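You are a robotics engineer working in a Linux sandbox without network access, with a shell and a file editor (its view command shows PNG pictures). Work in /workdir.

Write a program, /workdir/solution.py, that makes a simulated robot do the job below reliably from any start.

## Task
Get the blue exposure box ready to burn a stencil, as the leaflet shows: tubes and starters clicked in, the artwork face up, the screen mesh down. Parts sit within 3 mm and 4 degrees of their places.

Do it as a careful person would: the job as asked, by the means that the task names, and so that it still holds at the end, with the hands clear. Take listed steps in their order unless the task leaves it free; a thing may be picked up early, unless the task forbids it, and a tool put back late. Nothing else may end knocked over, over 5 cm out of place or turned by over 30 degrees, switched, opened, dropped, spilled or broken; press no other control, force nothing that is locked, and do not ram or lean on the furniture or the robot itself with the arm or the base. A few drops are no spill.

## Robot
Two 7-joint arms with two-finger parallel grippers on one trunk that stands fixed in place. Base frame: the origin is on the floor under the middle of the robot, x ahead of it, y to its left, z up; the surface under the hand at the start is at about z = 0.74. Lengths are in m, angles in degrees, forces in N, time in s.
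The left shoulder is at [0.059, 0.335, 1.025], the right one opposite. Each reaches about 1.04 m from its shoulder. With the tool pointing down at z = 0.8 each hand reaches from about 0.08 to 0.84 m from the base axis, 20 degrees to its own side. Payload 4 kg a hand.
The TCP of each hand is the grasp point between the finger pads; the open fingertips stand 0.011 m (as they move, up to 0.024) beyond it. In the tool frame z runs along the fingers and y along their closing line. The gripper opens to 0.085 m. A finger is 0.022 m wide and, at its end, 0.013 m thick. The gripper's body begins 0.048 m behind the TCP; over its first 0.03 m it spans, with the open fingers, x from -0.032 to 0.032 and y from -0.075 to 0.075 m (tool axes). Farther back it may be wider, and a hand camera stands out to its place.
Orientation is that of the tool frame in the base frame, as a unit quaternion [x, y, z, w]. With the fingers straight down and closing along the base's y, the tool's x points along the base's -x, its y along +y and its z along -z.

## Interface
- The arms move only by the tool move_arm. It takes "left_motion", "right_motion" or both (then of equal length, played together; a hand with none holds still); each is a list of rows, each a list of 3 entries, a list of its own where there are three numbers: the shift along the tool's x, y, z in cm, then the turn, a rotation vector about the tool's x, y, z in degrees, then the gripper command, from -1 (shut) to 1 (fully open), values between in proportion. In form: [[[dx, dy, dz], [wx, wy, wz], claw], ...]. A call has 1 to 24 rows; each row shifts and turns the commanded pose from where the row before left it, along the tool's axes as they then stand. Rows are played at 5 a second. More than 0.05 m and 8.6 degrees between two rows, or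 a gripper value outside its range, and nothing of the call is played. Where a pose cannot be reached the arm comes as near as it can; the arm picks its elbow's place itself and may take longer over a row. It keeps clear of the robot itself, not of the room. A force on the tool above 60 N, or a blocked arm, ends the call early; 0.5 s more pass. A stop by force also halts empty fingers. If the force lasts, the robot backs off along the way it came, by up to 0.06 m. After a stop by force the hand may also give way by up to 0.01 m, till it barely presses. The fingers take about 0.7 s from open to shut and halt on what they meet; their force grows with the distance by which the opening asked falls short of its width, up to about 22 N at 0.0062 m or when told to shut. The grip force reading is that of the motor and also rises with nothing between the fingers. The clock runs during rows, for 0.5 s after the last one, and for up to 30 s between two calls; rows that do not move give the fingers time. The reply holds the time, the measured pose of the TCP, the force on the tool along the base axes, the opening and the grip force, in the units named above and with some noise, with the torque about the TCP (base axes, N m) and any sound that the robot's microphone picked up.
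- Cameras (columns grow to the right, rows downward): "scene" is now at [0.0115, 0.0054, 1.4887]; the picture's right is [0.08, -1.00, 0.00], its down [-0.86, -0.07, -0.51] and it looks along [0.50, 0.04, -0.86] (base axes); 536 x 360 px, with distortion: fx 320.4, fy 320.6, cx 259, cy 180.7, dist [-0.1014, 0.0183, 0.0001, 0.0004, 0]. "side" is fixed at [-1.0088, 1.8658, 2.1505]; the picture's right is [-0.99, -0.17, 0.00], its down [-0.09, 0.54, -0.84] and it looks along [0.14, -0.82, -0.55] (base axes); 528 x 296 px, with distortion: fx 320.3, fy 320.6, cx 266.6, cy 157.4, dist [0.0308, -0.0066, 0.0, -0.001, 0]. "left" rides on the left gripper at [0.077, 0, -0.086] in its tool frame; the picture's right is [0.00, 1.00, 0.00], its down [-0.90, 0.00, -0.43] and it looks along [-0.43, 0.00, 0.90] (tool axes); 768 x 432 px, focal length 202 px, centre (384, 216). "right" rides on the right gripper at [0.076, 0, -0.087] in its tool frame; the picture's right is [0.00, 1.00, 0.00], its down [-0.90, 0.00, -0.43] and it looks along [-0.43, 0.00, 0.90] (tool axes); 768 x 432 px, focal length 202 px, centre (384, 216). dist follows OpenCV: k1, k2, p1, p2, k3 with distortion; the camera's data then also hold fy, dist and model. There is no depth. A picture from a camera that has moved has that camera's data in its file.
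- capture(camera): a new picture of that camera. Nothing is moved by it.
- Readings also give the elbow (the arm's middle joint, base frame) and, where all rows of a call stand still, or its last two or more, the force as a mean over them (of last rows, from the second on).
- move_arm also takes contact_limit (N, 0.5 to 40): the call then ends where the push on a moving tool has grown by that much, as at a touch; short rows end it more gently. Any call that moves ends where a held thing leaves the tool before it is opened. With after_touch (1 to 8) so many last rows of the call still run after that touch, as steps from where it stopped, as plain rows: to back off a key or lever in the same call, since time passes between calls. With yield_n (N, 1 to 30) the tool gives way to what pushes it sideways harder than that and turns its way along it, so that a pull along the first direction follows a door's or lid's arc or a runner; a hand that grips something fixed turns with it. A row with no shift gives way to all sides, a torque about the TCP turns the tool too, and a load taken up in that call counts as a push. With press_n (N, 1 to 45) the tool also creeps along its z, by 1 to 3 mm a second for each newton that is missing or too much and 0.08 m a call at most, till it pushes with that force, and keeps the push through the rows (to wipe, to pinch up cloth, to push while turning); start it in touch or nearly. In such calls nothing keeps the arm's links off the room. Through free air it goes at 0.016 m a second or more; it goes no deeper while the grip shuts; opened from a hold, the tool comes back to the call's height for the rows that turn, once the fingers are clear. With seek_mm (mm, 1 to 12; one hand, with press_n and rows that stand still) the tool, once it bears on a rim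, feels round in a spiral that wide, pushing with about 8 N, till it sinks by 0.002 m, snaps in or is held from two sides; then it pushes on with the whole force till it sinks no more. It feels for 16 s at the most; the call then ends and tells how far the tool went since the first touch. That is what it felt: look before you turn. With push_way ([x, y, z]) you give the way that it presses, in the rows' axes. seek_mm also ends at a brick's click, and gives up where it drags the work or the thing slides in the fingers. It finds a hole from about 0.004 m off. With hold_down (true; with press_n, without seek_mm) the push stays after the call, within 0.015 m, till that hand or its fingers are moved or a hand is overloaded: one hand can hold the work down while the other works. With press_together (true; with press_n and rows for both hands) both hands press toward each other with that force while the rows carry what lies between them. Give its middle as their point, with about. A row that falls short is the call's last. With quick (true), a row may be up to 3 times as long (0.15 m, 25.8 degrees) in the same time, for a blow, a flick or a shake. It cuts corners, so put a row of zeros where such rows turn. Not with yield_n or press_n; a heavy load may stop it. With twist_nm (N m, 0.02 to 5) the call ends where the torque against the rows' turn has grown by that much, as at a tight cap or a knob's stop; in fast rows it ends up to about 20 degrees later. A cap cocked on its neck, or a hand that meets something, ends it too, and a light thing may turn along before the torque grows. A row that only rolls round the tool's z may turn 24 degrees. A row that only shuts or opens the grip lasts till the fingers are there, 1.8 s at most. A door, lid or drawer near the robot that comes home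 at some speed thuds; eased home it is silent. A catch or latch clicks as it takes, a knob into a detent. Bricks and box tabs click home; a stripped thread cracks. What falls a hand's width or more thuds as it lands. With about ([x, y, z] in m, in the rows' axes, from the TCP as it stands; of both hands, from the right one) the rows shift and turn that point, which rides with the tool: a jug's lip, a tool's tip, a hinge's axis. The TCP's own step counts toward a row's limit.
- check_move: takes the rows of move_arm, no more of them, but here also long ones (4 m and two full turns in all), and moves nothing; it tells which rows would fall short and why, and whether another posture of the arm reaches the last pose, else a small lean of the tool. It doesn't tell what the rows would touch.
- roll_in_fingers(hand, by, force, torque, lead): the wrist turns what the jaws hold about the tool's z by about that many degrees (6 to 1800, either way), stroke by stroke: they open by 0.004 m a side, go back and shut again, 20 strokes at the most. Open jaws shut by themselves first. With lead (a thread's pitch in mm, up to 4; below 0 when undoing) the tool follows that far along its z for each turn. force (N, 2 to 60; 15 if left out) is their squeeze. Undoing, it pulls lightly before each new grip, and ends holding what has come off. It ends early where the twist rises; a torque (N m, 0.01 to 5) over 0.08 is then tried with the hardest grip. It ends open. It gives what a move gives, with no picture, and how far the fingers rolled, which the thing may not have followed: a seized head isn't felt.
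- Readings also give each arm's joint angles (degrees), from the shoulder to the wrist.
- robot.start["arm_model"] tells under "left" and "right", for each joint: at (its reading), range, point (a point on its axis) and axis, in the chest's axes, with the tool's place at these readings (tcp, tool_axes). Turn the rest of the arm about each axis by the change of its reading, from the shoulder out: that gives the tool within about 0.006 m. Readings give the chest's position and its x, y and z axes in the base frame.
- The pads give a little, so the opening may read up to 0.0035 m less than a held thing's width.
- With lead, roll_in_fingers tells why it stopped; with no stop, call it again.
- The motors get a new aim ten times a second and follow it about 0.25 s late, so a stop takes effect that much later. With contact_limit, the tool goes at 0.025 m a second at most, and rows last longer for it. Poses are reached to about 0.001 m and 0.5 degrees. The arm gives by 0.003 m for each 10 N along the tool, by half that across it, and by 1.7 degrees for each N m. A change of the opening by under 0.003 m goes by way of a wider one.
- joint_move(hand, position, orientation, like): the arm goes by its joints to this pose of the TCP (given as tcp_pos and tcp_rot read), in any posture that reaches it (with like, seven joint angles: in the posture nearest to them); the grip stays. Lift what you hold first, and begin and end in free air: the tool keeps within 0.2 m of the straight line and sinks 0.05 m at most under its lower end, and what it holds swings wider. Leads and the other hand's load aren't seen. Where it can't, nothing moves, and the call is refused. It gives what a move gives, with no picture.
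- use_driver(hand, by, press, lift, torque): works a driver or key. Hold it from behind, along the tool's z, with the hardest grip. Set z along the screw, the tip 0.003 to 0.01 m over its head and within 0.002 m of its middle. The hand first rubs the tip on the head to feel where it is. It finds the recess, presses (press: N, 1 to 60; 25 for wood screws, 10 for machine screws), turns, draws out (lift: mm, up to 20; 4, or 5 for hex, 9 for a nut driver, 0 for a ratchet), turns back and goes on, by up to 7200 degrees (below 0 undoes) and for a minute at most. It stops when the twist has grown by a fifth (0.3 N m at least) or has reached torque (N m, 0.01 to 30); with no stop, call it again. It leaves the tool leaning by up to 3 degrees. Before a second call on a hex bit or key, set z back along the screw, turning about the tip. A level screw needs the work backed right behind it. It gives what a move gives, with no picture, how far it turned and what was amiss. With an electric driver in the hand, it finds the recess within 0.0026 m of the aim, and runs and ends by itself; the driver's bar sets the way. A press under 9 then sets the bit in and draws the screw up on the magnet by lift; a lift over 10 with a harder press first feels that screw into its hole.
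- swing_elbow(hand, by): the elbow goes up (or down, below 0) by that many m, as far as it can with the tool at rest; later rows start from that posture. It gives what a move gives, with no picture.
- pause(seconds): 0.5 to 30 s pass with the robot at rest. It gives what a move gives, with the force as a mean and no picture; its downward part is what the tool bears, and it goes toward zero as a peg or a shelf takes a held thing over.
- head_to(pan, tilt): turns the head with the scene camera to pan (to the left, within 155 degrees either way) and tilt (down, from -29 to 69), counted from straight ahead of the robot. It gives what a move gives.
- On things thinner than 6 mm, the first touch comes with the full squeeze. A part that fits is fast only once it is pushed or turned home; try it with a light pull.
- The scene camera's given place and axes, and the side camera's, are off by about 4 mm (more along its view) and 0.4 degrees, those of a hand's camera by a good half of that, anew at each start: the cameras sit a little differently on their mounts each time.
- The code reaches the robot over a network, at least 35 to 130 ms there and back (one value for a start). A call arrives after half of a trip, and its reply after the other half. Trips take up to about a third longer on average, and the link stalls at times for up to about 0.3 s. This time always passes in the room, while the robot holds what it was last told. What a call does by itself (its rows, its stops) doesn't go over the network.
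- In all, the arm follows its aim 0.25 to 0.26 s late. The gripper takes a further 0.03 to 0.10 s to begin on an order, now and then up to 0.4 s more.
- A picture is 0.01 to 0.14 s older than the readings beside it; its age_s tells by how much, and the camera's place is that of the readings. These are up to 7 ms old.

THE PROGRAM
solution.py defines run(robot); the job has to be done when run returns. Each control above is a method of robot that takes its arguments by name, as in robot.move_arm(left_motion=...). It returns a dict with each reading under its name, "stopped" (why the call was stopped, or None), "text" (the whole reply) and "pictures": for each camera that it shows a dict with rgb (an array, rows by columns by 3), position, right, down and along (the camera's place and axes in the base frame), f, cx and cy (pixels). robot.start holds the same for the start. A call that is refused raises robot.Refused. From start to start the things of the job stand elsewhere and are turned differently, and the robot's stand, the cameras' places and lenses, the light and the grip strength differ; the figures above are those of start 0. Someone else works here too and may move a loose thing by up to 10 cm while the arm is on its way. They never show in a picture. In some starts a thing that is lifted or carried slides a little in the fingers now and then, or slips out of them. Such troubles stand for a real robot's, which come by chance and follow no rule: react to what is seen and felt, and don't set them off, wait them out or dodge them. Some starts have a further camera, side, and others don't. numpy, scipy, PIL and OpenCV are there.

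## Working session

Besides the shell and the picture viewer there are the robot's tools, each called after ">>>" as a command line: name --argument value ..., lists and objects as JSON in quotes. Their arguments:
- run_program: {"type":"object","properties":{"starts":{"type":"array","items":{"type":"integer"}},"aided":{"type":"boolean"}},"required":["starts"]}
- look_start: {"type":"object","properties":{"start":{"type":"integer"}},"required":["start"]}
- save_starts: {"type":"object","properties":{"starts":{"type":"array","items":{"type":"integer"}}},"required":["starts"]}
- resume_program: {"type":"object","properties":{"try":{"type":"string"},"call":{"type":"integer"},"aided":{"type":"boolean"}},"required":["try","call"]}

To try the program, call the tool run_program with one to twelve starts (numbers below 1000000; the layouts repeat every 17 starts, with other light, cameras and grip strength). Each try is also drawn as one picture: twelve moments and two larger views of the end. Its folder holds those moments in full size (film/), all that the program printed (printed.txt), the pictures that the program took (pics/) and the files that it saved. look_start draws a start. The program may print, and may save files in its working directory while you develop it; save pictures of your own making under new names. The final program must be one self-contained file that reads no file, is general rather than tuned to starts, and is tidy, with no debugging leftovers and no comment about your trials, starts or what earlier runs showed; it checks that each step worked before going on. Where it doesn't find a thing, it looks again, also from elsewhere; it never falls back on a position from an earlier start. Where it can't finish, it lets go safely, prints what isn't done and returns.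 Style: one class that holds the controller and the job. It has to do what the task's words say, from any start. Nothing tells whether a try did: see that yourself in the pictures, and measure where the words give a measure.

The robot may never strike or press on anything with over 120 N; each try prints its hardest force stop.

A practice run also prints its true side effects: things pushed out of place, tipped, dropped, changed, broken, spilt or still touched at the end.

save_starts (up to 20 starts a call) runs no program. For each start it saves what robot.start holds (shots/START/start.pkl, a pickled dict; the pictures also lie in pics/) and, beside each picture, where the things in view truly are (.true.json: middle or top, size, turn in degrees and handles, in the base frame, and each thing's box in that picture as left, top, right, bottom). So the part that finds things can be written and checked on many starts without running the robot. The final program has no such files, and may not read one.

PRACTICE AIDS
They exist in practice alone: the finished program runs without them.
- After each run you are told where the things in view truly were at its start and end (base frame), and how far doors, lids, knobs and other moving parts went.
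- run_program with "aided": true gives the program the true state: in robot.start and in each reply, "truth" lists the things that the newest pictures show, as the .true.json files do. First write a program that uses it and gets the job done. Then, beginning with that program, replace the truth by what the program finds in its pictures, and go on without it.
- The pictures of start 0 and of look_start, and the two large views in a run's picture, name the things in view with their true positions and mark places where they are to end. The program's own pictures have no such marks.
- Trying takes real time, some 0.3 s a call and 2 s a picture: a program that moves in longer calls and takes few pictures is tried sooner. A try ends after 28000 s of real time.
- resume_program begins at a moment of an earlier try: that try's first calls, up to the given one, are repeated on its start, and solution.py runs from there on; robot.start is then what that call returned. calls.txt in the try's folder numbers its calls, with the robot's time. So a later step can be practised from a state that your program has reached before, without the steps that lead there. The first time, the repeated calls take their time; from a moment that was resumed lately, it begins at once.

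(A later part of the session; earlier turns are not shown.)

```bash
cd /workdir && cat src/a_shapes.py src/c_hand.py
```

```text
"""Gets the blue exposure box ready to burn a stencil.

Every part is a small solid model whose edges are fitted to the pictures of the hand cameras.
Each is gripped where the hand has room, measured again in the fingers, lowered into its seat
by touch and checked there before the next one is fetched.
"""
import re
from collections import Counter
from contextlib import suppress
from copy import copy
from functools import lru_cache
from itertools import combinations, product
from types import SimpleNamespace

import cv2
import numpy as np
from scipy.ndimage import maximum_filter1d
from scipy.spatial import ConvexHull
from scipy.spatial.transform import Rotation

MM = 0.001
TABLE, BOARD, CEILING = 0.74, 0.008, 1.05
UP = np.array([0.0, 0.0, 1.0])
DOWN = np.diag([-1.0, 1.0, -1.0, 1.0])
SIDE = {"left": 1, "right": -1}
OPEN = 85.0
WRIST, SHORTEST, LONGEST = 0.3095, 0.25, 0.725
WORK_AREA = (0.55, 0.05), (0.42, 0.72), 0.0035
SURVEY_LINES = (0.52, 0.6, 0.46)
MAP_CORNER, MAP_CELL, MAP_SIZE = (0.0, -0.9), 0.005, (240, 360)


# ---------------------------------------------------------------- poses

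def pose(place=(0, 0, 0), turn=(0, 0, 0)):
    """A 4 x 4 pose from a place (m) and a rotation vector (degrees)."""
    T = np.eye(4)
    T[:3, :3] = Rotation.from_rotvec(turn, degrees=True).as_matrix()
    T[:3, 3] = place
    return T


def spot(x=0.0, y=0.0, z=0.0, turn=(0, 0, 0)):
    """A pose from a place in mm."""
    return pose(np.array([x, y, z]) * MM, turn)


def spin(degrees):
    return pose(turn=(0, 0, degrees))


def inv(T):
    return np.linalg.inv(T)


def carry(T, points):
    """Points taken through one pose or through a stack of poses."""
    return np.asarray(points, float) @ np.swapaxes(T[..., :3, :3], -1, -2) + T[..., None, :3, 3]


def raised(T, height):
    return pose(UP * height) @ T


def nudged(T, step):
    """T turned (step[:3], rad) and shifted (step[3:], m) in its own axes; steps may be stacked."""
    D = np.tile(np.eye(4), step.shape[:-1] + (1, 1))
    D[..., :3, :3] = Rotation.from_rotvec(step[..., :3]).as_matrix()
    D[..., :3, 3] = step[..., 3:]
    return T @ D


def step_between(A, B):
    D = inv(A) @ B
    return np.r_[Rotation.from_matrix(D[:3, :3]).as_rotvec(), D[:3, 3]]


def spread(degrees, millimetres):
    """Six standard deviations in the units of a step."""
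    return np.r_[np.radians(degrees) * np.ones(3), np.multiply(millimetres, MM) * np.ones(3)]


def wrap(degrees):
    return (degrees + 180.0) % 360.0 - 180.0


def heading(way):
    return np.degrees(np.arctan2(way[..., 1], way[..., 0]))


def angle(a, b):
    return np.degrees(np.arctan2(np.linalg.norm(np.cross(a, b), axis=-1), np.sum(a * b, -1)))


def unit(v):
    return v / (np.linalg.norm(v, axis=-1, keepdims=True) + 1e-12)


# ---------------------------------------------------------------- models of the parts (mm)

def oblong(x0, x1, y0, y1):
    return [(x0, y0), (x1, y0), (x1, y1), (x0, y1)]


def cross(long_x, long_y, notch_x, notch_y):
    half = [(long_x, -long_y), (long_x, long_y), (notch_x, long_y), (notch_x, notch_y),
            (-notch_x, notch_y), (-notch_x, long_y)]
    return half + [(-x, -y) for x, y in half]


def loop(corners, z):
    return [((*a, z), (*b, z)) for a, b in zip(corners, corners[1:] + corners[:1])]


def edges(*blocks):
    lines = []
    for *plan, z0, z1 in blocks:
        corners = oblong(*plan)
        lines += loop(corners, z0) + loop(corners, z1) + [((*c, z0), (*c, z1)) for c in corners]
    return lines


def both_ends(*blocks):
    return [b for x0, x1, *rest in blocks for b in ((x0, x1, *rest), (-x1, -x0, *rest))]


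def both_sides(*blocks):
    return [b for x0, x1, y0, y1, *z in blocks for b in ((x0, x1, y0, y1, *z), (x0, x1, -y1, -y0, *z))]


def walls(outer_x, outer_y, inner_x, inner_y, z0, z1):
    return (both_ends((inner_x, outer_x, -outer_y, outer_y, z0, z1))
            + both_sides((-outer_x, outer_x, inner_y, outer_y, z0, z1)))


def ring(radius, z, count, x=0.0):
    turns = np.arange(count) * 2 * np.pi / count
    return [(x + radius * np.cos(a), radius * np.sin(a), z) for a in turns]


def model(name, lines=(), blocks=(), drums=(), circles=(), tints=(), beside=(), step=3.0, lures=(),
          tumbled=(), **traits):
    """Edge samples and solids of a part.

    blocks: (x0, x1, y0, y1, z0, z1); drums: (x, y, bore, radius, z0, z1);
    circles: (x, y, radius, z); tints: (colour, points that show it);
    beside: points next to it that lack its first colour while it lies loose;
    lures: offsets at which a fit can look right and be wrong;
    rests, tumbled: poses on a floor, the right way up and not; twins: turns that leave it the same.
    """
    points, ways = [], []
    for a, b in np.array(lines, float).reshape(-1, 2, 3):
        count = int(np.linalg.norm(b - a) / step)
        points += [a + (b - a) * (i + 0.5) / count for i in range(count)]
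        ways += [unit(b - a)] * count
    rims = [(x, y, r, z) for x, y, bore, radius, z0, z1 in drums
            for r in (bore, radius) if r for z in (z0, z1)]
    for x, y, r, z in [*circles, *rims]:
        for way in np.array(ring(1.0, 0.0, max(12, int(2 * np.pi * r / step)))):
            points.append(np.array([x, y, z]) + r * way)
            ways.append(np.cross(UP, way))
    points = np.array(points) * MM
    return SimpleNamespace(
        name=name, points=points, ways=np.array(ways), step=step * MM, lures=lures, tumbled=tumbled,
        blocks=np.array(blocks, float).reshape(-1, 6) * MM,
        drums=np.array(drums, float).reshape(-1, 6) * MM,
        tints=[(colour, np.array(where, float) * MM) for colour, where in tints],
        beside=np.array(beside, float).reshape(-1, 3) * MM,
        size=np.linalg.norm(points, axis=1).max(), round=not len(blocks), **traits)


def box_model():
    holders = []
    for y in TUBE_ROWS:
        holders += both_ends((69.2, 80, y - 11.4, y + 11.4, 15, 43.5), (52.4, 69.2, y - 11.4, y + 11.4, 15, 25),
                             (57.5, 63, y + 8.6, y + 11.4, 25, 34), (57.5, 63, y - 11.4, y - 8.6, 25, 34))
    inside = oblong(-104, 104, -79, 79)
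    return model(
        "box", edges((-110, 110, -85, 85, 0, 62), *holders) + loop(inside, 62) + loop(inside, 15),
        walls(110, 85, 104, 79, 0, 62) + holders + [(-110, 110, -85, 85, 0, 15)],
        [(x, y, 11.2, 14.7, 15, 22.5) for x, y in SOCKETS],
        tints=[("blue", [(x, y, 58) for x, y in product((-107, 0, 107), (-82, 0, 82)) if x or y])],
        rests=[spin(a) for a in range(0, 360, 3)], twins=[np.eye(4)])


def deck_model():
    blocks = both_ends((92, 104.5, -40, 40, 13, 31), *both_sides((51, 85, 67, 78, 13, 22)))
    plate = walls(110, 85, 55.8, 46, 6, 13) + both_ends(*both_sides((16, 110, 28.8, 85, 6, 13)))
    lines = (edges((-110, 110, -85, 85, 7, 13), *blocks)
             + loop(cross(55.8, 28.8, 16, 46), 13) + loop(cross(50, 23, 16, 46), 6.5))
    return model("deck", lines, blocks + plate,
                 tints=[("wood", [(x, y, 13) for x, y in product((-72, -34, 34, 72), (-50, 50))])],
                 rests=[spin(a) for a in range(0, 180, 3)], twins=HALF_TURNS)


def artwork_model():
    plate = (-55, 55, -28, 28, 0, 6)
    return model("artwork", edges(plate), [plate],
                 circles=[(x, 0, r, 6) for x, r in product((-25.3, 25.3), (18.4, 22))],
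                 tints=[("white", [(x, y, 6) for x, y in product((-48, 0, 48), (-21, 21))])],
                 rests=[spin(a) for a in range(0, 180, 5)], twins=HALF_TURNS)


def screen_model():
    lines = (edges((-90, 90, -65, 65, 0, 20)) + loop(oblong(-68, 68, -43, 43), 20)
             + loop(oblong(-64, 64, -39, 39), 0.5))
    return model("screen", lines, walls(90, 65, 68, 43, 0, 20) + [(-68, 68, -43, 43, 0, 0.45)],
                 tints=[("teal", [(x, y, 0.5) for x, y in product((-45, 0, 45), (-20, 20))])],
                 rests=[spin(a) for a in range(0, 180, 4)], twins=HALF_TURNS)


def pad_model():
    wood, foam = (-66.5, 66.5, -41.5, 41.5, 13, 22), (-66, 66, -41, 41, 0, 13)
    return model("pad", edges(wood) + loop(oblong(*foam[:4]), 0), [wood, foam],
                 [(0, 0, 0, 8.6, 22, 55)] + [(x, 0, 0, 4, 22, 47) for x in PEGS],
                 tints=[("red", ring(3, 48, 4)), ("wood", [(x, y, 22) for x, y in product((-22, 22), (-28, 28))])],
                 rests=[spin(a) for a in range(0, 180, 5)], twins=HALF_TURNS)


def round_model(name, bore, radius, half, colour, where, **more):
    """A turned part with its axis along z and its origin in its middle."""
    standing = [spot(z=half)] if half < 2 * radius else []
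    lying = [spin(a) @ spot(z=radius, turn=(0, 90, 0)) for a in range(0, 180, 15 if standing else 5)]
    twins = [pose(turn=(end, 0, 0)) @ spin(a) for end in (0, 180) for a in np.arange(0, 360, 7.5)]
    return model(name, drums=[(0, 0, bore, radius, -half, half)], tints=[(colour, where)], step=1.5,
                 rests=standing or lying, tumbled=lying if standing else [], twins=twins, **more)


HALF_TURNS = [np.eye(4), spin(180)]
GLASS = 59.6
TUBE_ROWS = (46.0, 4.0)
SOCKETS = ((-45.2, -46.4), (45.2, -46.4))
PEGS = (-42.3, 42.3)
BOX, DECK, ARTWORK, SCREEN, PAD = box_model(), deck_model(), artwork_model(), screen_model(), pad_model()
TUBE = round_model("tube", 0, 7.95, 68, "white", [(0, 0, z) for z in (-55, -47, -20, 20, 47, 55)],
                   beside=[(0, y, z) for y, z in [*product((-15, 15), (-40, 0, 40)), *product([0], (-72, -65, 65, 72))]],
                   circles=[(0, 0, 8, z) for z in (-GLASS, GLASS)])
STARTER = round_model("starter", 0, 10.4, 18, "green", ring(4, 10, 3) + ring(4, -10, 3))
WEIGHT = round_model("weight", 5.5, 21, 10, "grey", ring(13, 0, 6),
                     lures=[pose(turn=way) for way in ring(18, 0, 6)])


# ---------------------------------------------------------------- the hand and the arm

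def tip(gap):
    """How far (mm) the fingertips stand beyond the grasp point at an opening (mm)."""
    return 10.8 + 57.5 * (np.sqrt(1 - ((gap / 2 - 5.7) / 57.5) ** 2) - 0.768)


def hand_bodies(gap):
    """Convex bodies (corner points, tool frame) of the fingers, their links and the palm."""
    g, t = gap / 2, tip(gap)
    sides = [(11, [(g, t), (g + 8, t), (g + 13, t - 12), (g + 21, t - 38), (g, t - 38)]),
             (14, [(g + 2, t - 38), (g + 14, t - 20), (g + 26, t - 30), (g + 32, t - 46), (g + 32, t - 58), (g + 2, t - 52)]),
             (19.5, [(g + 1, t - 44), (g + 8, t - 37), (g + 15, t - 44), (21, -80), (6, -80)]),
             (14, [(56, -44), (66, -34), (75, -42), (69, -95), (54, -95)])]
    bodies = [[(x, s * y, z) for y, z in profile for x in (-half, half)] for half, profile in sides for s in (1, -1)]
    bodies.append([(s * x, y, z) for x, z in ((18, -60), (32, -72), (38, -95)) for y in (-38, 38) for s in (1, -1)])
    return [np.array(body) * MM for body in bodies]



def skin(corners, step):
    """Points on the edges and across the faces of a convex body."""
    pairs = {pair for face in ConvexHull(corners).simplices for pair in combinations(sorted(face), 2)}
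    return np.vstack([np.linspace(a, b, int(np.linalg.norm(b - a) / step) + 2) for a, b in corners[sorted(pairs), :]])


@lru_cache
def hand_points(gap):
    """Points on the whole hand, with its camera and wrist (tool frame)."""
    camera = np.array(list(product((30, 100), (-24, 24), (-125, -64)))) * MM
    wrist = np.array([point for z in (-95, -170, -260) for point in ring(48, z, 8)]) * MM
    points = np.vstack([skin(body, 7 * MM) for body in hand_bodies(gap)] + [skin(camera, 20 * MM), wrist])
    return points[np.unique(np.round(points / (4 * MM)), axis=0, return_index=True)[1]]


def upright(place, yaw, lean=(0, 0)):
    """The tool pointing down at a place, turned about the vertical and then leant."""
    return pose(place, yaw * UP) @ pose(turn=(*lean, 0)) @ DOWN


def yaw_and_lean(T):
    quaternion = Rotation.from_matrix((T @ DOWN)[:3, :3]).as_quat()
    yaw = np.degrees(2 * np.arctan2(quaternion[2], quaternion[3]))
    return yaw, np.degrees(step_between(spin(yaw), T @ DOWN)[:2])


def shoulder(hand):
    return np.array([0.059, 0.335 * SIDE[hand], 1.025])


def easy_yaw(hand, place):
    """The tool's yaw at a place with the last joint in the middle of its range."""
    return heading(place - shoulder(hand)) + 180


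def roll(hand, T):
    return wrap(yaw_and_lean(T)[0] - easy_yaw(hand, T[:3, 3]))


def stretch(hand, T):
    """The distance from the shoulder to the wrist."""
    return np.linalg.norm(T[:3, 3] - WRIST * T[:3, 2] - shoulder(hand))


def within_reach(hand, T):
    """T leant about the grasp point as far as the arm needs to get there."""
    axis = unit(np.cross(T[:3, 3] - shoulder(hand), UP))
    for degrees in range(45):
        leant = pose(T[:3, 3], axis * degrees) @ pose(-T[:3, 3]) @ T
        if stretch(hand, leant) < LONGEST - 5 * MM:
            break
    return leant


def strain(hand, T):
    """The cost of a tool pose for the arm; infinite where it can't be taken."""
    far, near = stretch(hand, raised(T, 0.03)), stretch(hand, T)
    turn, tilt, across = abs(roll(hand, T)), angle(T[:3, 2], -UP), -SIDE[hand] * T[1, 3]
    if far > LONGEST or near < SHORTEST or turn > 160 or tilt > 62 or across > 0.22:
        return np.inf
    excess = np.array([(far - LONGEST + 0.035) / 0.02, (SHORTEST + 0.06 - near) / 0.03,
                       (turn - 100) / 30, tilt / 20, across / 0.1])
    return (np.maximum(excess, 0) ** 2).sum()


def leg(start, goal, length=0.035, degrees=8.0):
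    """Poses in small steps on the straight way from start to goal."""
    step = step_between(start, goal)
    count = int(max(np.linalg.norm(step[3:]) / length, np.degrees(np.linalg.norm(step[:3])) / degrees)) + 1
    return list(nudged(start, np.outer(np.arange(1, count + 1) / count, step)))


# ---------------------------------------------------------------- heights of what stands on the table

def cells(points):
    """Row and column of points in a height map."""
    index = ((points[..., :2] - MAP_CORNER) / MAP_CELL).astype(int)
    return tuple(np.moveaxis(np.clip(index, 0, np.array(MAP_SIZE) - 1), -1, 0))


def widened(heights, margin):
    size = 2 * round(margin / MAP_CELL) + 1
    return cv2.dilate(heights, cv2.getStructuringElement(cv2.MORPH_ELLIPSE, (size, size)))


def heights_of(things):
    """A height map in which each thing fills its outline up to its top."""
    heights = np.zeros(MAP_SIZE, np.float32)
    for points in sorted((carry(T, shape.points) for shape, T in things), key=lambda p: p[:, 2].max()):
        cv2.fillConvexPoly(heights, cv2.convexHull(np.int32(cells(points)[::-1]).T), float(points[:, 2].max()))
    return heights


def clutter(cloud, things):
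    """A height map of what a cloud of points shows besides the known things; beside the table all counts as wall."""
    cloud = cloud[(cloud[:, 0] > 0.24) & (cloud[:, 2] < TABLE + 0.27)]
    _, which, counts = np.unique(np.round(cloud / 0.01), axis=0, return_inverse=True, return_counts=True)
    cloud = cloud[counts[which.ravel()] >= 8]
    heights = np.zeros(MAP_SIZE, np.float32)
    np.maximum.at(heights, cells(cloud), cloud[:, 2])
    heights[(heights < TABLE + 0.028) | (widened(heights_of(things), 0.01) > 0)] = 0
    labels = cv2.connectedComponents(np.uint8(widened(heights, MAP_CELL) > 0))[1]
    heights[np.bincount(labels.ravel(), heights.ravel() > 0)[labels] < 40] = 0
    right, left = np.percentile(cells(cloud[np.abs(cloud[:, 2] - TABLE) < 0.01])[1], (0.05, 99.95)).astype(int)
    heights[:, :right] = heights[:, left + 1:] = CEILING + 0.3
    return heights


# ---------------------------------------------------------------- grips and seats (mm)

def grips(width, opening, release, spots, pitches, yaws=(0, 180), frame=np.eye(4)):
    """Ways to hold a part, each with the tool's pose in the part's frame, the fingers' gaps and a cost.

    spots: (x, y, z, how far the fingertips reach below that point, cost).
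    """
    ways = []
    for (x, y, z, low, cost), yaw, pitch in product(spots, yaws, pitches):
        bite = (low - 11 * abs(np.sin(np.radians(pitch)))) / np.cos(np.radians(pitch))
        T = frame @ spot(x, y, z, yaw * UP) @ DOWN @ spot(turn=(0, pitch, 0)) @ spot(z=bite - tip(width))
        ways.append(SimpleNamespace(T=T, width=width, opening=opening, release=release,
                                    cost=cost + (pitch / 20) ** 2))
    return ways


def seat(shape, base, T, entry, clicks=False):
    """A part's place on its base; entry is the height over it at which the part meets its guides."""
    return SimpleNamespace(shape=shape, base=base, T=T, entry=entry * MM, clicks=clicks)


PITCHES = (0, -12, 12, -24, 24)
STEEP_PITCHES = (0, -15, 15, -30, 30, -45, 45)
GRIPS = {
    "tube": grips(15.5, 36, 26, [(x, 0, 0, 6, (x / 18) ** 2) for x in (0, -12, 12, -24, 24, -34, 34)],
                  PITCHES, [0], pose(turn=(0, -90, 0))),
    "starter": grips(21, 42, 31, [(0, 0, 4, 8, 0), (0, 0, 10, 7, 1)], STEEP_PITCHES, [0]),
    "deck": grips(39, 58, 50, [(0, y, 9.5, 7.5, 0) for y in (-65.5, 65.5)], PITCHES),
    "artwork": grips(56, 74, 63, [(0, 0, 3, 9, 0), (0, 0, 3, 2.3, 8)], (0, -10, 10, -20, 20)),
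    "screen": grips(22, 42, 32, [(x, y, 10, 6, (x / 15) ** 2) for x, y in product((0, -15, 15), (-54, 54))], PITCHES),
    "pad": grips(17.2, 40, 30, [(0, 0, 40, 10, 0)], PITCHES, range(0, 360, 20)),
    "weight": grips(42, 62, 52, [(0, 0, 0, 7, 0), (0, 0, 4, 6, 2)], STEEP_PITCHES, [0]),
}
SEATS = [*(seat(TUBE, BOX, spot(0, y, 34, (0, 90, 0)), 18, clicks=True) for y in TUBE_ROWS),
         *(seat(STARTER, BOX, spot(x, y, 34), 7, clicks=True) for x, y in SOCKETS),
         seat(DECK, BOX, spot(z=55), 7), seat(ARTWORK, DECK, spot(z=6.8), 6.5), seat(SCREEN, DECK, spot(z=13), 18),
         seat(PAD, SCREEN, spot(z=2), 18), *(seat(WEIGHT, PAD, spot(x, 0, 32), 25) for x in PEGS)]
```

```bash
cd /workdir && cat src/b_vision.py
```

```text
# ---------------------------------------------------------------- pictures

# colour: log of red over green, log of blue over green, width, least brightness
COLOURS = {"blue": (-0.22, 0.3, 0.2, 10), "wood": (0.18, -0.32, 0.13, 40), "white": (0.01, -0.01, 0.09, 135),
           "teal": (-0.66, 0.17, 0.25, 25), "red": (0.9, -0.1, 0.35, 30), "green": (-0.55, -0.38, 0.22, 15),
           "grey": (0.03, -0.02, 0.1, 20)}


def make_view(picture, tool, mount, covered):
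    """A hand camera's picture with its slopes; covered holds convex bodies that block the sight."""
    rgb = cv2.GaussianBlur(picture["rgb"].astype(np.float32), (0, 0), 0.6)
    given = pose(picture["position"])
    given[:3, :3] = Rotation.from_matrix(np.c_[picture["right"], picture["down"], picture["along"]]).as_matrix()
    view = SimpleNamespace(
        tool=tool, given=given, T=nudged(given, mount), f=picture["f"], rgb=rgb, maps={}, load=[],
        centre=np.array([picture["cx"], picture["cy"]]), free=np.zeros(rgb.shape[:2], np.float32),
        dx=cv2.Scharr(rgb, cv2.CV_32F, 1, 0) / 32, dy=cv2.Scharr(rgb, cv2.CV_32F, 0, 1) / 32)
    view.free[3:-3, 3:-3] = 1
    for body in covered:
        outline = cv2.convexHull(np.clip(pixel(view, body), -3000, 3000).astype(np.int32))
        cv2.fillConvexPoly(view.free, outline, 0)
        cv2.polylines(view.free, [outline], True, 0, 5)
    return view


def pixel(view, points):
    seen = (points - view.T[:3, 3]) @ view.T[:3, :3]
    return seen[..., :2] / np.maximum(seen[..., 2:], 1e-3) * view.f + view.centre


def pick(image, uv):
    """The image's values at a table of pixel places; zero outside."""
    return cv2.remap(image, uv.astype(np.float32), None, cv2.INTER_LINEAR)


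def tint(view, colour):
    """How well each pixel agrees with a colour, from 0 to 1."""
    if colour not in view.maps:
        red, blue, width, least = COLOURS[colour]
        r, g, b = cv2.split(np.log(view.rgb + 8))
        off = ((r - g - red) ** 2 + (b - g - blue) ** 2) / width ** 2
        view.maps[colour] = np.clip(view.rgb.max(2) / least * 3 - 2.4, 0, 1) / (1 + off ** 2) * view.free
    return view.maps[colour]


def doubled(dx, dy):
    """Slopes as vectors of twice their angle, which makes both signs of an edge alike."""
    flat, slant, power = [a.sum(-1) for a in (dx * dx - dy * dy, 2 * dx * dy, dx * dx + dy * dy)]
    return np.stack([flat, slant], -1) / (power[..., None] + 60)


def doubled_normal(way):
    x, y = np.moveaxis(unit(way[..., :2]), -1, 0)
    return np.stack([y * y - x * x, -2 * x * y], -1)


def grain(view, blur):
    if blur not in view.maps:
        view.maps[blur] = cv2.GaussianBlur(doubled(view.dx, view.dy) * view.free[..., None], (0, 0), blur)
    return view.maps[blur]


def hidden(shape, points, eye, skin=0.15 * MM):
    """Which points the shape's solids hide from the eye (all in the shape's frame)."""
    ray = eye - points
    ray[np.abs(ray) < 1e-9] = 1e-9
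    a = (shape.blocks[:, None, 0::2] + skin - points) / ray
    b = (shape.blocks[:, None, 1::2] - skin - points) / ray
    near, far = np.minimum(a, b).max(2), np.maximum(a, b).min(2)
    out = ((near < far) & (far > 0) & (near < 1)).any(0)
    for x, y, bore, radius, z0, z1 in shape.drums:
        t0, t1 = np.clip(np.sort((np.array([[z0 + skin], [z1 - skin]]) - points[:, 2]) / ray[:, 2], 0), 0, 1)
        start, way = points[:, :2] - (x, y), ray[:, :2]
        nearest = np.clip(-(start * way).sum(1) / (way * way).sum(1), t0, t1)
        r0, r1, least = (np.linalg.norm(start + way * t[:, None], axis=1) for t in (t0, t1, nearest))
        out |= (t1 > t0) & (least < radius - skin) & (np.maximum(r0, r1) > bore + skin)
    return out


def outline(shape, eye):
    """Edge points and their directions as they are seen from the eye (in the shape's frame)."""
    points, ways = [shape.points], [shape.ways]
    for x, y, _, radius, z0, z1 in shape.drums:
        count = min(int((z1 - z0) / shape.step), 32)
        heights = z0 + (z1 - z0) * (np.arange(count) + 0.5) / count
        half = np.arccos(min(1.0, radius / (np.hypot(eye[0] - x, eye[1] - y) + 1e-9)))
        for a in np.arctan2(eye[1] - y, eye[0] - x) + np.array([-half, half]):
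            points.append((x + radius * np.cos(a), y + radius * np.sin(a), 0) + np.outer(heights, UP))
            ways.append(np.tile(UP, (count, 1)))
    points, ways = np.vstack(points), np.vstack(ways)
    shown = ~hidden(shape, points, eye)
    return points[shown], ways[shown]


def in_sight(view, points, others):
    shown = pick(view.free, pixel(view, points)[None])[0] > 0.99
    eye = view.T[:3, 3]
    for shape, T in [*others, *view.load]:
        rays = unit(points - eye)
        off = np.linalg.norm(np.cross(rays, T[:3, 3] - eye), axis=1)
        doubt = shown & (off < shape.size)
        if doubt.any():
            shown[doubt] = ~hidden(shape, carry(inv(T), points[doubt]), carry(inv(T), [eye])[0], 0.4 * MM)
    return shown


def visible(view, shape, T, others):
    """The shape's edge points that the view should show, and their normals in the picture."""
    points, ways = outline(shape, carry(inv(T), [view.T[:3, 3]])[0])
    shown = in_sight(view, carry(T, points), others)
    points, ways = points[shown], ways[shown]
    along = pixel(view, carry(T, points + ways * 1e-4)) - pixel(view, carry(T, points))
    return points, unit(along[:, ::-1] * (1, -1))


def match(view, T, points, normals, reach):
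    """For each edge point the nearest clear edge of the picture across it, within reach pixels."""
    uv = pixel(view, carry(T, points))
    steps = np.arange(-reach - 0.5, reach + 0.6, 0.5)
    line = uv[:, None] + normals[:, None] * steps[:, None]
    dx, dy = pick(view.dx, line), pick(view.dy, line)
    nx, ny = normals.T[:, :, None, None]
    across, along = np.linalg.norm(dx * nx + dy * ny, axis=2), np.linalg.norm(dx * ny - dy * nx, axis=2)
    mid = across[:, 1:-1]
    peak = (mid >= across[:, :-2]) & (mid > across[:, 2:]) & (mid > 1.2 * along[:, 1:-1])
    k = (peak * mid / (mid + 8) * np.exp(-(steps[1:-1] / reach) ** 2)).argmax(1)
    i = np.arange(len(k))
    a, b, c = across[i, k], across[i, k + 1], across[i, k + 2]
    off = steps[k + 1] + 0.25 * np.clip((a - c) / np.minimum(a - 2 * b + c, -1e-6), -1, 1)
    return SimpleNamespace(view=view, points=points, normals=normals, at=uv + normals * off[:, None],
                           off=off, sure=peak[i, k] * b ** 2 / (b ** 2 + along[i, k + 1] ** 2 + 9))


def misses(found, T):
    """How far (pixels) the matched edges lie from the shape at pose T."""
    return ((pixel(found.view, carry(T, found.points)) - found.at) * found.normals).sum(-1)


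def solve(misses_of, sure, pull, stiffness, scale):
    """The small step that makes the misses least, with outliers ignored and a pull to the prior."""
    base = misses_of(np.zeros(len(pull)))
    slope = np.stack([misses_of(e) - base for e in np.eye(len(pull)) * 1e-6], 1) / 1e-6
    step = np.zeros(len(pull))
    for _ in range(5):
        weighted = slope.T * sure / (1 + ((base + slope @ step) / scale) ** 2) ** 2
        step = np.linalg.solve(weighted @ slope + np.diag(stiffness), stiffness * pull - weighted @ base)
    return step


def fit(shape, T, views, others=(), sigma=spread(15, 20), prior=None, pivot=np.eye(4), reaches=(3, 2, 1.5, 1.5)):
    """The pose near T at which the shape's edges meet those of the views; score tells how well.

    sigma tells how far it may be from the prior, in the axes of the pivot (a pose in the shape's frame).
    """
    prior = T if prior is None else prior
    seen = [(view, *visible(view, shape, T, others)) for view in views]
    seen = [s for s in seen if len(s[1]) >= 20]
    if not seen:
        return SimpleNamespace(T=T, score=0.0, count=0, matches=[])
    back = inv(pivot)
    for reach in reaches:
        found = [match(view, T, points, normals, reach) for view, points, normals in seen]
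        sure = np.concatenate([f.sure for f in found])
        step = solve(lambda step: np.concatenate([misses(f, nudged(T @ pivot, step) @ back) for f in found]),
                     sure, step_between(T @ pivot, prior @ pivot), 0.5 / sigma ** 2, 0.4 * reach)
        T = nudged(T @ pivot, step) @ back
    hits = sure / (1 + (np.concatenate([misses(f, T) for f in found]) / 0.9) ** 4)
    return SimpleNamespace(T=T, score=hits.mean() * colour_share(shape, T, views, others),
                           count=len(hits), matches=found)


def colour_share(shape, T, views, others):
    """1 where the shape shows its colours, less where it doesn't."""
    share = 1.0
    for colour, points in shape.tints:
        points = carry(T, points)
        values = np.concatenate([pick(tint(v, colour), pixel(v, points)[None])[0][in_sight(v, points, others)]
                                 for v in views])
        if len(values):
            share *= min(1.0, 0.3 + 1.4 * values.mean())
    return share


def settle(shape, T, views, others, sigma, pivot=np.eye(4)):
    """A pose within about sigma of T whose edges lie on those of the views, by a shrinking cloud of trials."""
    random = np.random.default_rng(0)
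    middle, scatter = np.zeros(6), np.diag(sigma ** 2)
    for blur in (2.5, 2.5, 2.5, 1.2, 1.2, 1.2, 1.2):
        steps = random.multivariate_normal(middle, scatter, 300)
        trials, centre = (nudged(T @ pivot, step) @ inv(pivot) for step in (steps, middle))
        total, count = np.zeros(len(steps)), 1
        for view in views:
            points, normals = visible(view, shape, centre, others)
            if len(points) >= 20:
                some = slice(None, None, len(points) // 100 + 1)
                edge = pick(grain(view, blur), pixel(view, carry(trials, points[some])))
                total -= (edge * doubled_normal(normals[some])).sum((1, 2))
                count += edge.shape[1]
        best = steps[np.argsort(0.002 * ((steps / sigma) ** 2).sum(1) - total / count)[:24]]
        middle, scatter = best.mean(0), 1.2 * np.cov(best.T) + 0.03 * scatter
    return nudged(T @ pivot, middle) @ inv(pivot)


def centred(T, views, others):
    """A tube's poses along its axis at which its even glass seems to end at the darker caps, with their merits."""
    step, inner, outer = 0.25 * MM, 64, 20
    shifts = np.arange(-100, 101) * step
    merit = np.zeros(len(shifts))
    for view, end in product(views, (1, -1)):
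        facing = np.radians(heading(carry(inv(T), [view.T[:3, 3]])[0]) + np.array([-62, -48, -32, 32, 48, 62]))
        z = end * (GLASS * MM + shifts[0] + step * (np.arange(-inner, len(shifts) + outer - 1) + 0.5))
        lines = carry(T, np.stack(np.broadcast_arrays(
            7.7 * MM * np.cos(facing)[:, None], 7.7 * MM * np.sin(facing)[:, None], z), -1))
        light = np.log(pick(view.rgb, pixel(view, lines)).mean(-1) + 8)
        light[~in_sight(view, lines.reshape(-1, 3), others).reshape(light.shape)] = np.nan
        runs = np.lib.stride_tricks.sliding_window_view(light, inner + outer, axis=1)
        glass, cap = runs[..., :inner], runs[..., inner:]
        sharpness = np.linalg.norm(np.diff(pixel(view, lines[0, [0, -1]]), axis=0)) / abs(z[-1] - z[0]) * MM
        drop = np.nan_to_num(glass.mean(-1) - cap.mean(-1) - glass.std(-1))
        merit += (drop / (np.abs(drop).max(1, keepdims=True) + 0.25)).sum(0)[::end] * sharpness
    merit /= 1 + (shifts / 0.02) ** 2
    peaks = np.flatnonzero((merit == maximum_filter1d(merit, 25)) & (merit > 0.45 * max(merit.max(), 1e-3)))
    return [(merit[i], T @ pose(UP * shifts[i])) for i in peaks] or [(1.0, T)]


def measure(shape, T, views, others=(), sigma=spread(5, 4), pivot=np.eye(4)):
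    """The best fit of a shape that lies within about sigma of T."""
    best = max((fit(shape, start, views, others, 2 * sigma, T, pivot)
                for start in (T, settle(shape, T, views, others, sigma, pivot))), key=lambda f: f.score)
    if shape is TUBE:
        along = np.r_[np.zeros(3), np.abs(pivot[2, :3])] > 0.7
        fits = [(merit, fit(shape, start, views, others, np.where(along, 0.1 * MM, 2 * sigma), None, pivot, (2, 1.5)))
                for merit, start in centred(best.T, views, others)]
        return max(fits, key=lambda pair: pair[0] * pair[1].score ** 2)[1]
    rivals = [fit(shape, best.T @ lure, views, others, 2 * sigma, T, pivot) for lure in shape.lures]
    return max([best] + rivals, key=lambda f: f.score)


def plan_views(views, middle, half, cell):
    """A function that gives the views' edges or a colour as a map of a level plane, mean over the views."""
    x, y = (np.arange(c - h, c + h, cell) for c, h in zip(middle, half))
    plane = np.stack([*np.meshgrid(x, y), np.zeros((len(y), len(x)))], -1).astype(np.float32)
    maps = {}

    def layer(level, colour=None):
        if (level, colour) not in maps:
            total, count = 0.0, 0.4
            for view in views:
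                uv = pixel(view, plane + (TABLE + level * cell) * UP)
                steep = (view.T[2, 3] - TABLE) / np.linalg.norm(plane + TABLE * UP - view.T[:3, 3], axis=2)
                weight = (cv2.erode(pick(view.free, uv), None) * steep ** 4).astype(np.float32)[..., None]
                if colour:
                    value = pick(tint(view, colour), uv)[..., None]
                else:
                    image = pick(view.rgb, uv)
                    value = doubled(*(cv2.Sobel(image, -1, *d) / 10 for d in ((1, 0), (0, 1))))
                total, count = total + value * weight, count + weight
            maps[level, colour] = [cv2.GaussianBlur(m, (0, 0), 0.6) for m in np.moveaxis(total / count, -1, 0)]
        return maps[level, colour]

    layer.plane, layer.cell = plane, cell
    return layer


def sweep(shape, rests, layer, others, count):
    """The places on a map where the shape, in one of these poses over the table, is likeliest."""
    rows, columns = layer.plane.shape[:2]
    best, which = np.zeros((rows, columns), np.float32), np.zeros((rows, columns), int)

    def add(total, image, point, weight):
        dx, dy = np.round(point[:2] / layer.cell).astype(int)
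        part = total[max(0, -dy):rows - max(0, dy), max(0, -dx):columns - max(0, dx)]
        part += image[max(0, dy):rows - max(0, -dy), max(0, dx):columns - max(0, -dx)] * np.float32(weight)

    for index, T in enumerate(rests):
        points, ways = outline(shape, carry(inv(T), [UP * 50])[0])
        points, ways = carry(T, points), ways @ T[:3, :3].T
        level = np.flatnonzero(np.abs(ways[:, 2]) < 0.7)
        some = level[::len(level) // 60 + 1]
        total = np.zeros((rows, columns), np.float32)
        for point, normal in zip(points[some], doubled_normal(ways[some])):
            for image, weight in zip(layer(round(point[2] / layer.cell)), normal):
                add(total, image, point, weight / len(some))
        for colour, where in shape.tints:
            for point in carry(T, where):
                add(total, layer(round(point[2] / layer.cell), colour)[0], point, 0.3 / len(where) / len(shape.tints))
        for point in carry(T, shape.beside):
            add(total, layer(round(T[2, 3] / layer.cell), shape.tints[0][0])[0], point, -0.6 / len(shape.beside))
        which[total > best] = index
        best = np.maximum(best, total)
    found = []
    for _ in range(20 * count):
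        row, column = np.unravel_index(best.argmax(), best.shape)
        T = pose(layer.plane[row, column] + TABLE * UP) @ rests[which[row, column]]
        cv2.circle(best, (int(column), int(row)), int(0.25 * shape.size / layer.cell) + 2, 0, -1)
        if not collides(shape, T, others):
            found.append(T)
        if len(found) == count:
            break
    return found


def credit(shape, found, views, others):
    """How far a fit can be trusted to be a loose part that lies in the open."""
    if found.count == 0 or collides(shape, found.T, others):
        return 0.0
    bare = sum(len(visible(view, shape, found.T, ())[0]) for view in views)
    points = carry(found.T, shape.beside)
    alike = [value for view in views if len(points)
             for value in pick(tint(view, shape.tints[0][0]), pixel(view, points)[None])[0][in_sight(view, points, ())]]
    return found.score * min(1.0, 1.8 * found.count / max(bare, 1)) * min(1.0, 1.25 - np.mean(alike or [0]))


def search(shape, rests, views, layer, others, count):
    """The fits of a shape anywhere on a map, the most trusted first."""
    fits = [measure(shape, T, views, others) for T in sweep(shape, rests, layer, others, count)]
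    for found in fits:
        found.score = credit(shape, found, views, others)
    return sorted(fits, key=lambda f: -f.score)


def calibrate(views, T):
    """The step from a hand camera's given place to its true one, from views of the box on the table."""
    alone = [fit(BOX, settle(BOX, T, [view], (), spread(1, 4)), [view]) for view in views]
    found = [f.matches[0] for f in alone if f.count > 300 and f.score > 0.5]
    if len(found) < 3:
        return None
    level = pose([*T[:2, 3], TABLE], heading(T[:3, 0]) * UP)
    sigma = np.r_[spread(0.2, 5), spread((0.03, 0.03, 5), (20, 20, 0.05))]
    both = np.zeros(12)

    def all_misses(step):
        for f in found:
            f.view.T = nudged(f.view.given, (both + step)[:6])
        return np.concatenate([misses(f, nudged(level, (both + step)[6:])) for f in found])

    for scale in (100, 10, 3, 1.5):
        both += solve(all_misses, np.concatenate([f.sure for f in found]), -both, 5 / sigma ** 2, scale)
    return both[:6] if np.median(np.abs(all_misses(0))) < 0.5 else None


def stereo(first, second):
    """Points of the room (base frame) from two views taken a few centimetres apart."""
    base = second.T[:3, 3] - first.T[:3, 3]
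    right = unit(base)
    below = unit(np.cross(-UP, right))
    axes = np.c_[right, below, np.cross(right, below)]
    focal, middle = 150.0, np.array([360, 130])
    u, v = np.meshgrid(np.arange(2 * middle[0]), np.arange(2 * middle[1]))
    rays = np.stack([(u - middle[0]) / focal, (v - middle[1]) / focal, np.ones(u.shape)], -1) @ axes.T
    greys, free = [], []
    for view in (first, second):
        uv = pixel(view, view.T[:3, 3] + rays)
        greys.append(pick(view.rgb, uv).astype(np.uint8))
        free.append(cv2.erode(pick(view.free, uv), np.ones((7, 7))) > 0.99)
    matcher = cv2.StereoSGBM_create(0, 64, 5, P1=400, P2=3000, disp12MaxDiff=1, uniquenessRatio=20,
                                    speckleWindowSize=150, speckleRange=1)
    shift = matcher.compute(*greys) / 16
    lively = cv2.blur(np.abs(cv2.Sobel(greys[0], cv2.CV_32F, 1, 0)).sum(2), (3, 3)) > 24
    good = (shift > 4) & lively & free[0] & free[1][v, np.clip(u - shift, 0, u).astype(int)]
    return first.T[:3, 3] + rays[good] * (focal * np.linalg.norm(base) / shift[good])[:, None]


def distance(shape, points):
    """Signed distance of points (in the shape's frame) from its solids."""
    p = points[..., None, :]
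    outside = [np.maximum(shape.blocks[:, 0::2] - p, p - shape.blocks[:, 1::2])]
    x, y, bore, radius, z0, z1 = shape.drums.T
    r = np.hypot(p[..., 0] - x, p[..., 1] - y)
    outside.append(np.stack([np.maximum(r - radius, np.where(bore > 0, bore - r, -1)),
                             np.maximum(z0 - p[..., 2], p[..., 2] - z1)], -1))
    return np.concatenate([np.linalg.norm(np.maximum(d, 0), axis=-1) + np.minimum(d.max(-1), 0)
                           for d in outside], -1).min(-1)


def collides(shape, T, others):
    """Whether a shape at T would be well inside the table or one of the others."""
    points = carry(T, np.vstack([shape.points, shape.points * 0.6]))
    return points[:, 2].min() < TABLE - 8 * MM or any(
        np.linalg.norm(T[:3, 3] - To[:3, 3]) < shape.size + other.size
        and np.mean(distance(other, carry(inv(To), points)) < -1.5 * MM) > 0.04 for other, To in others)
```

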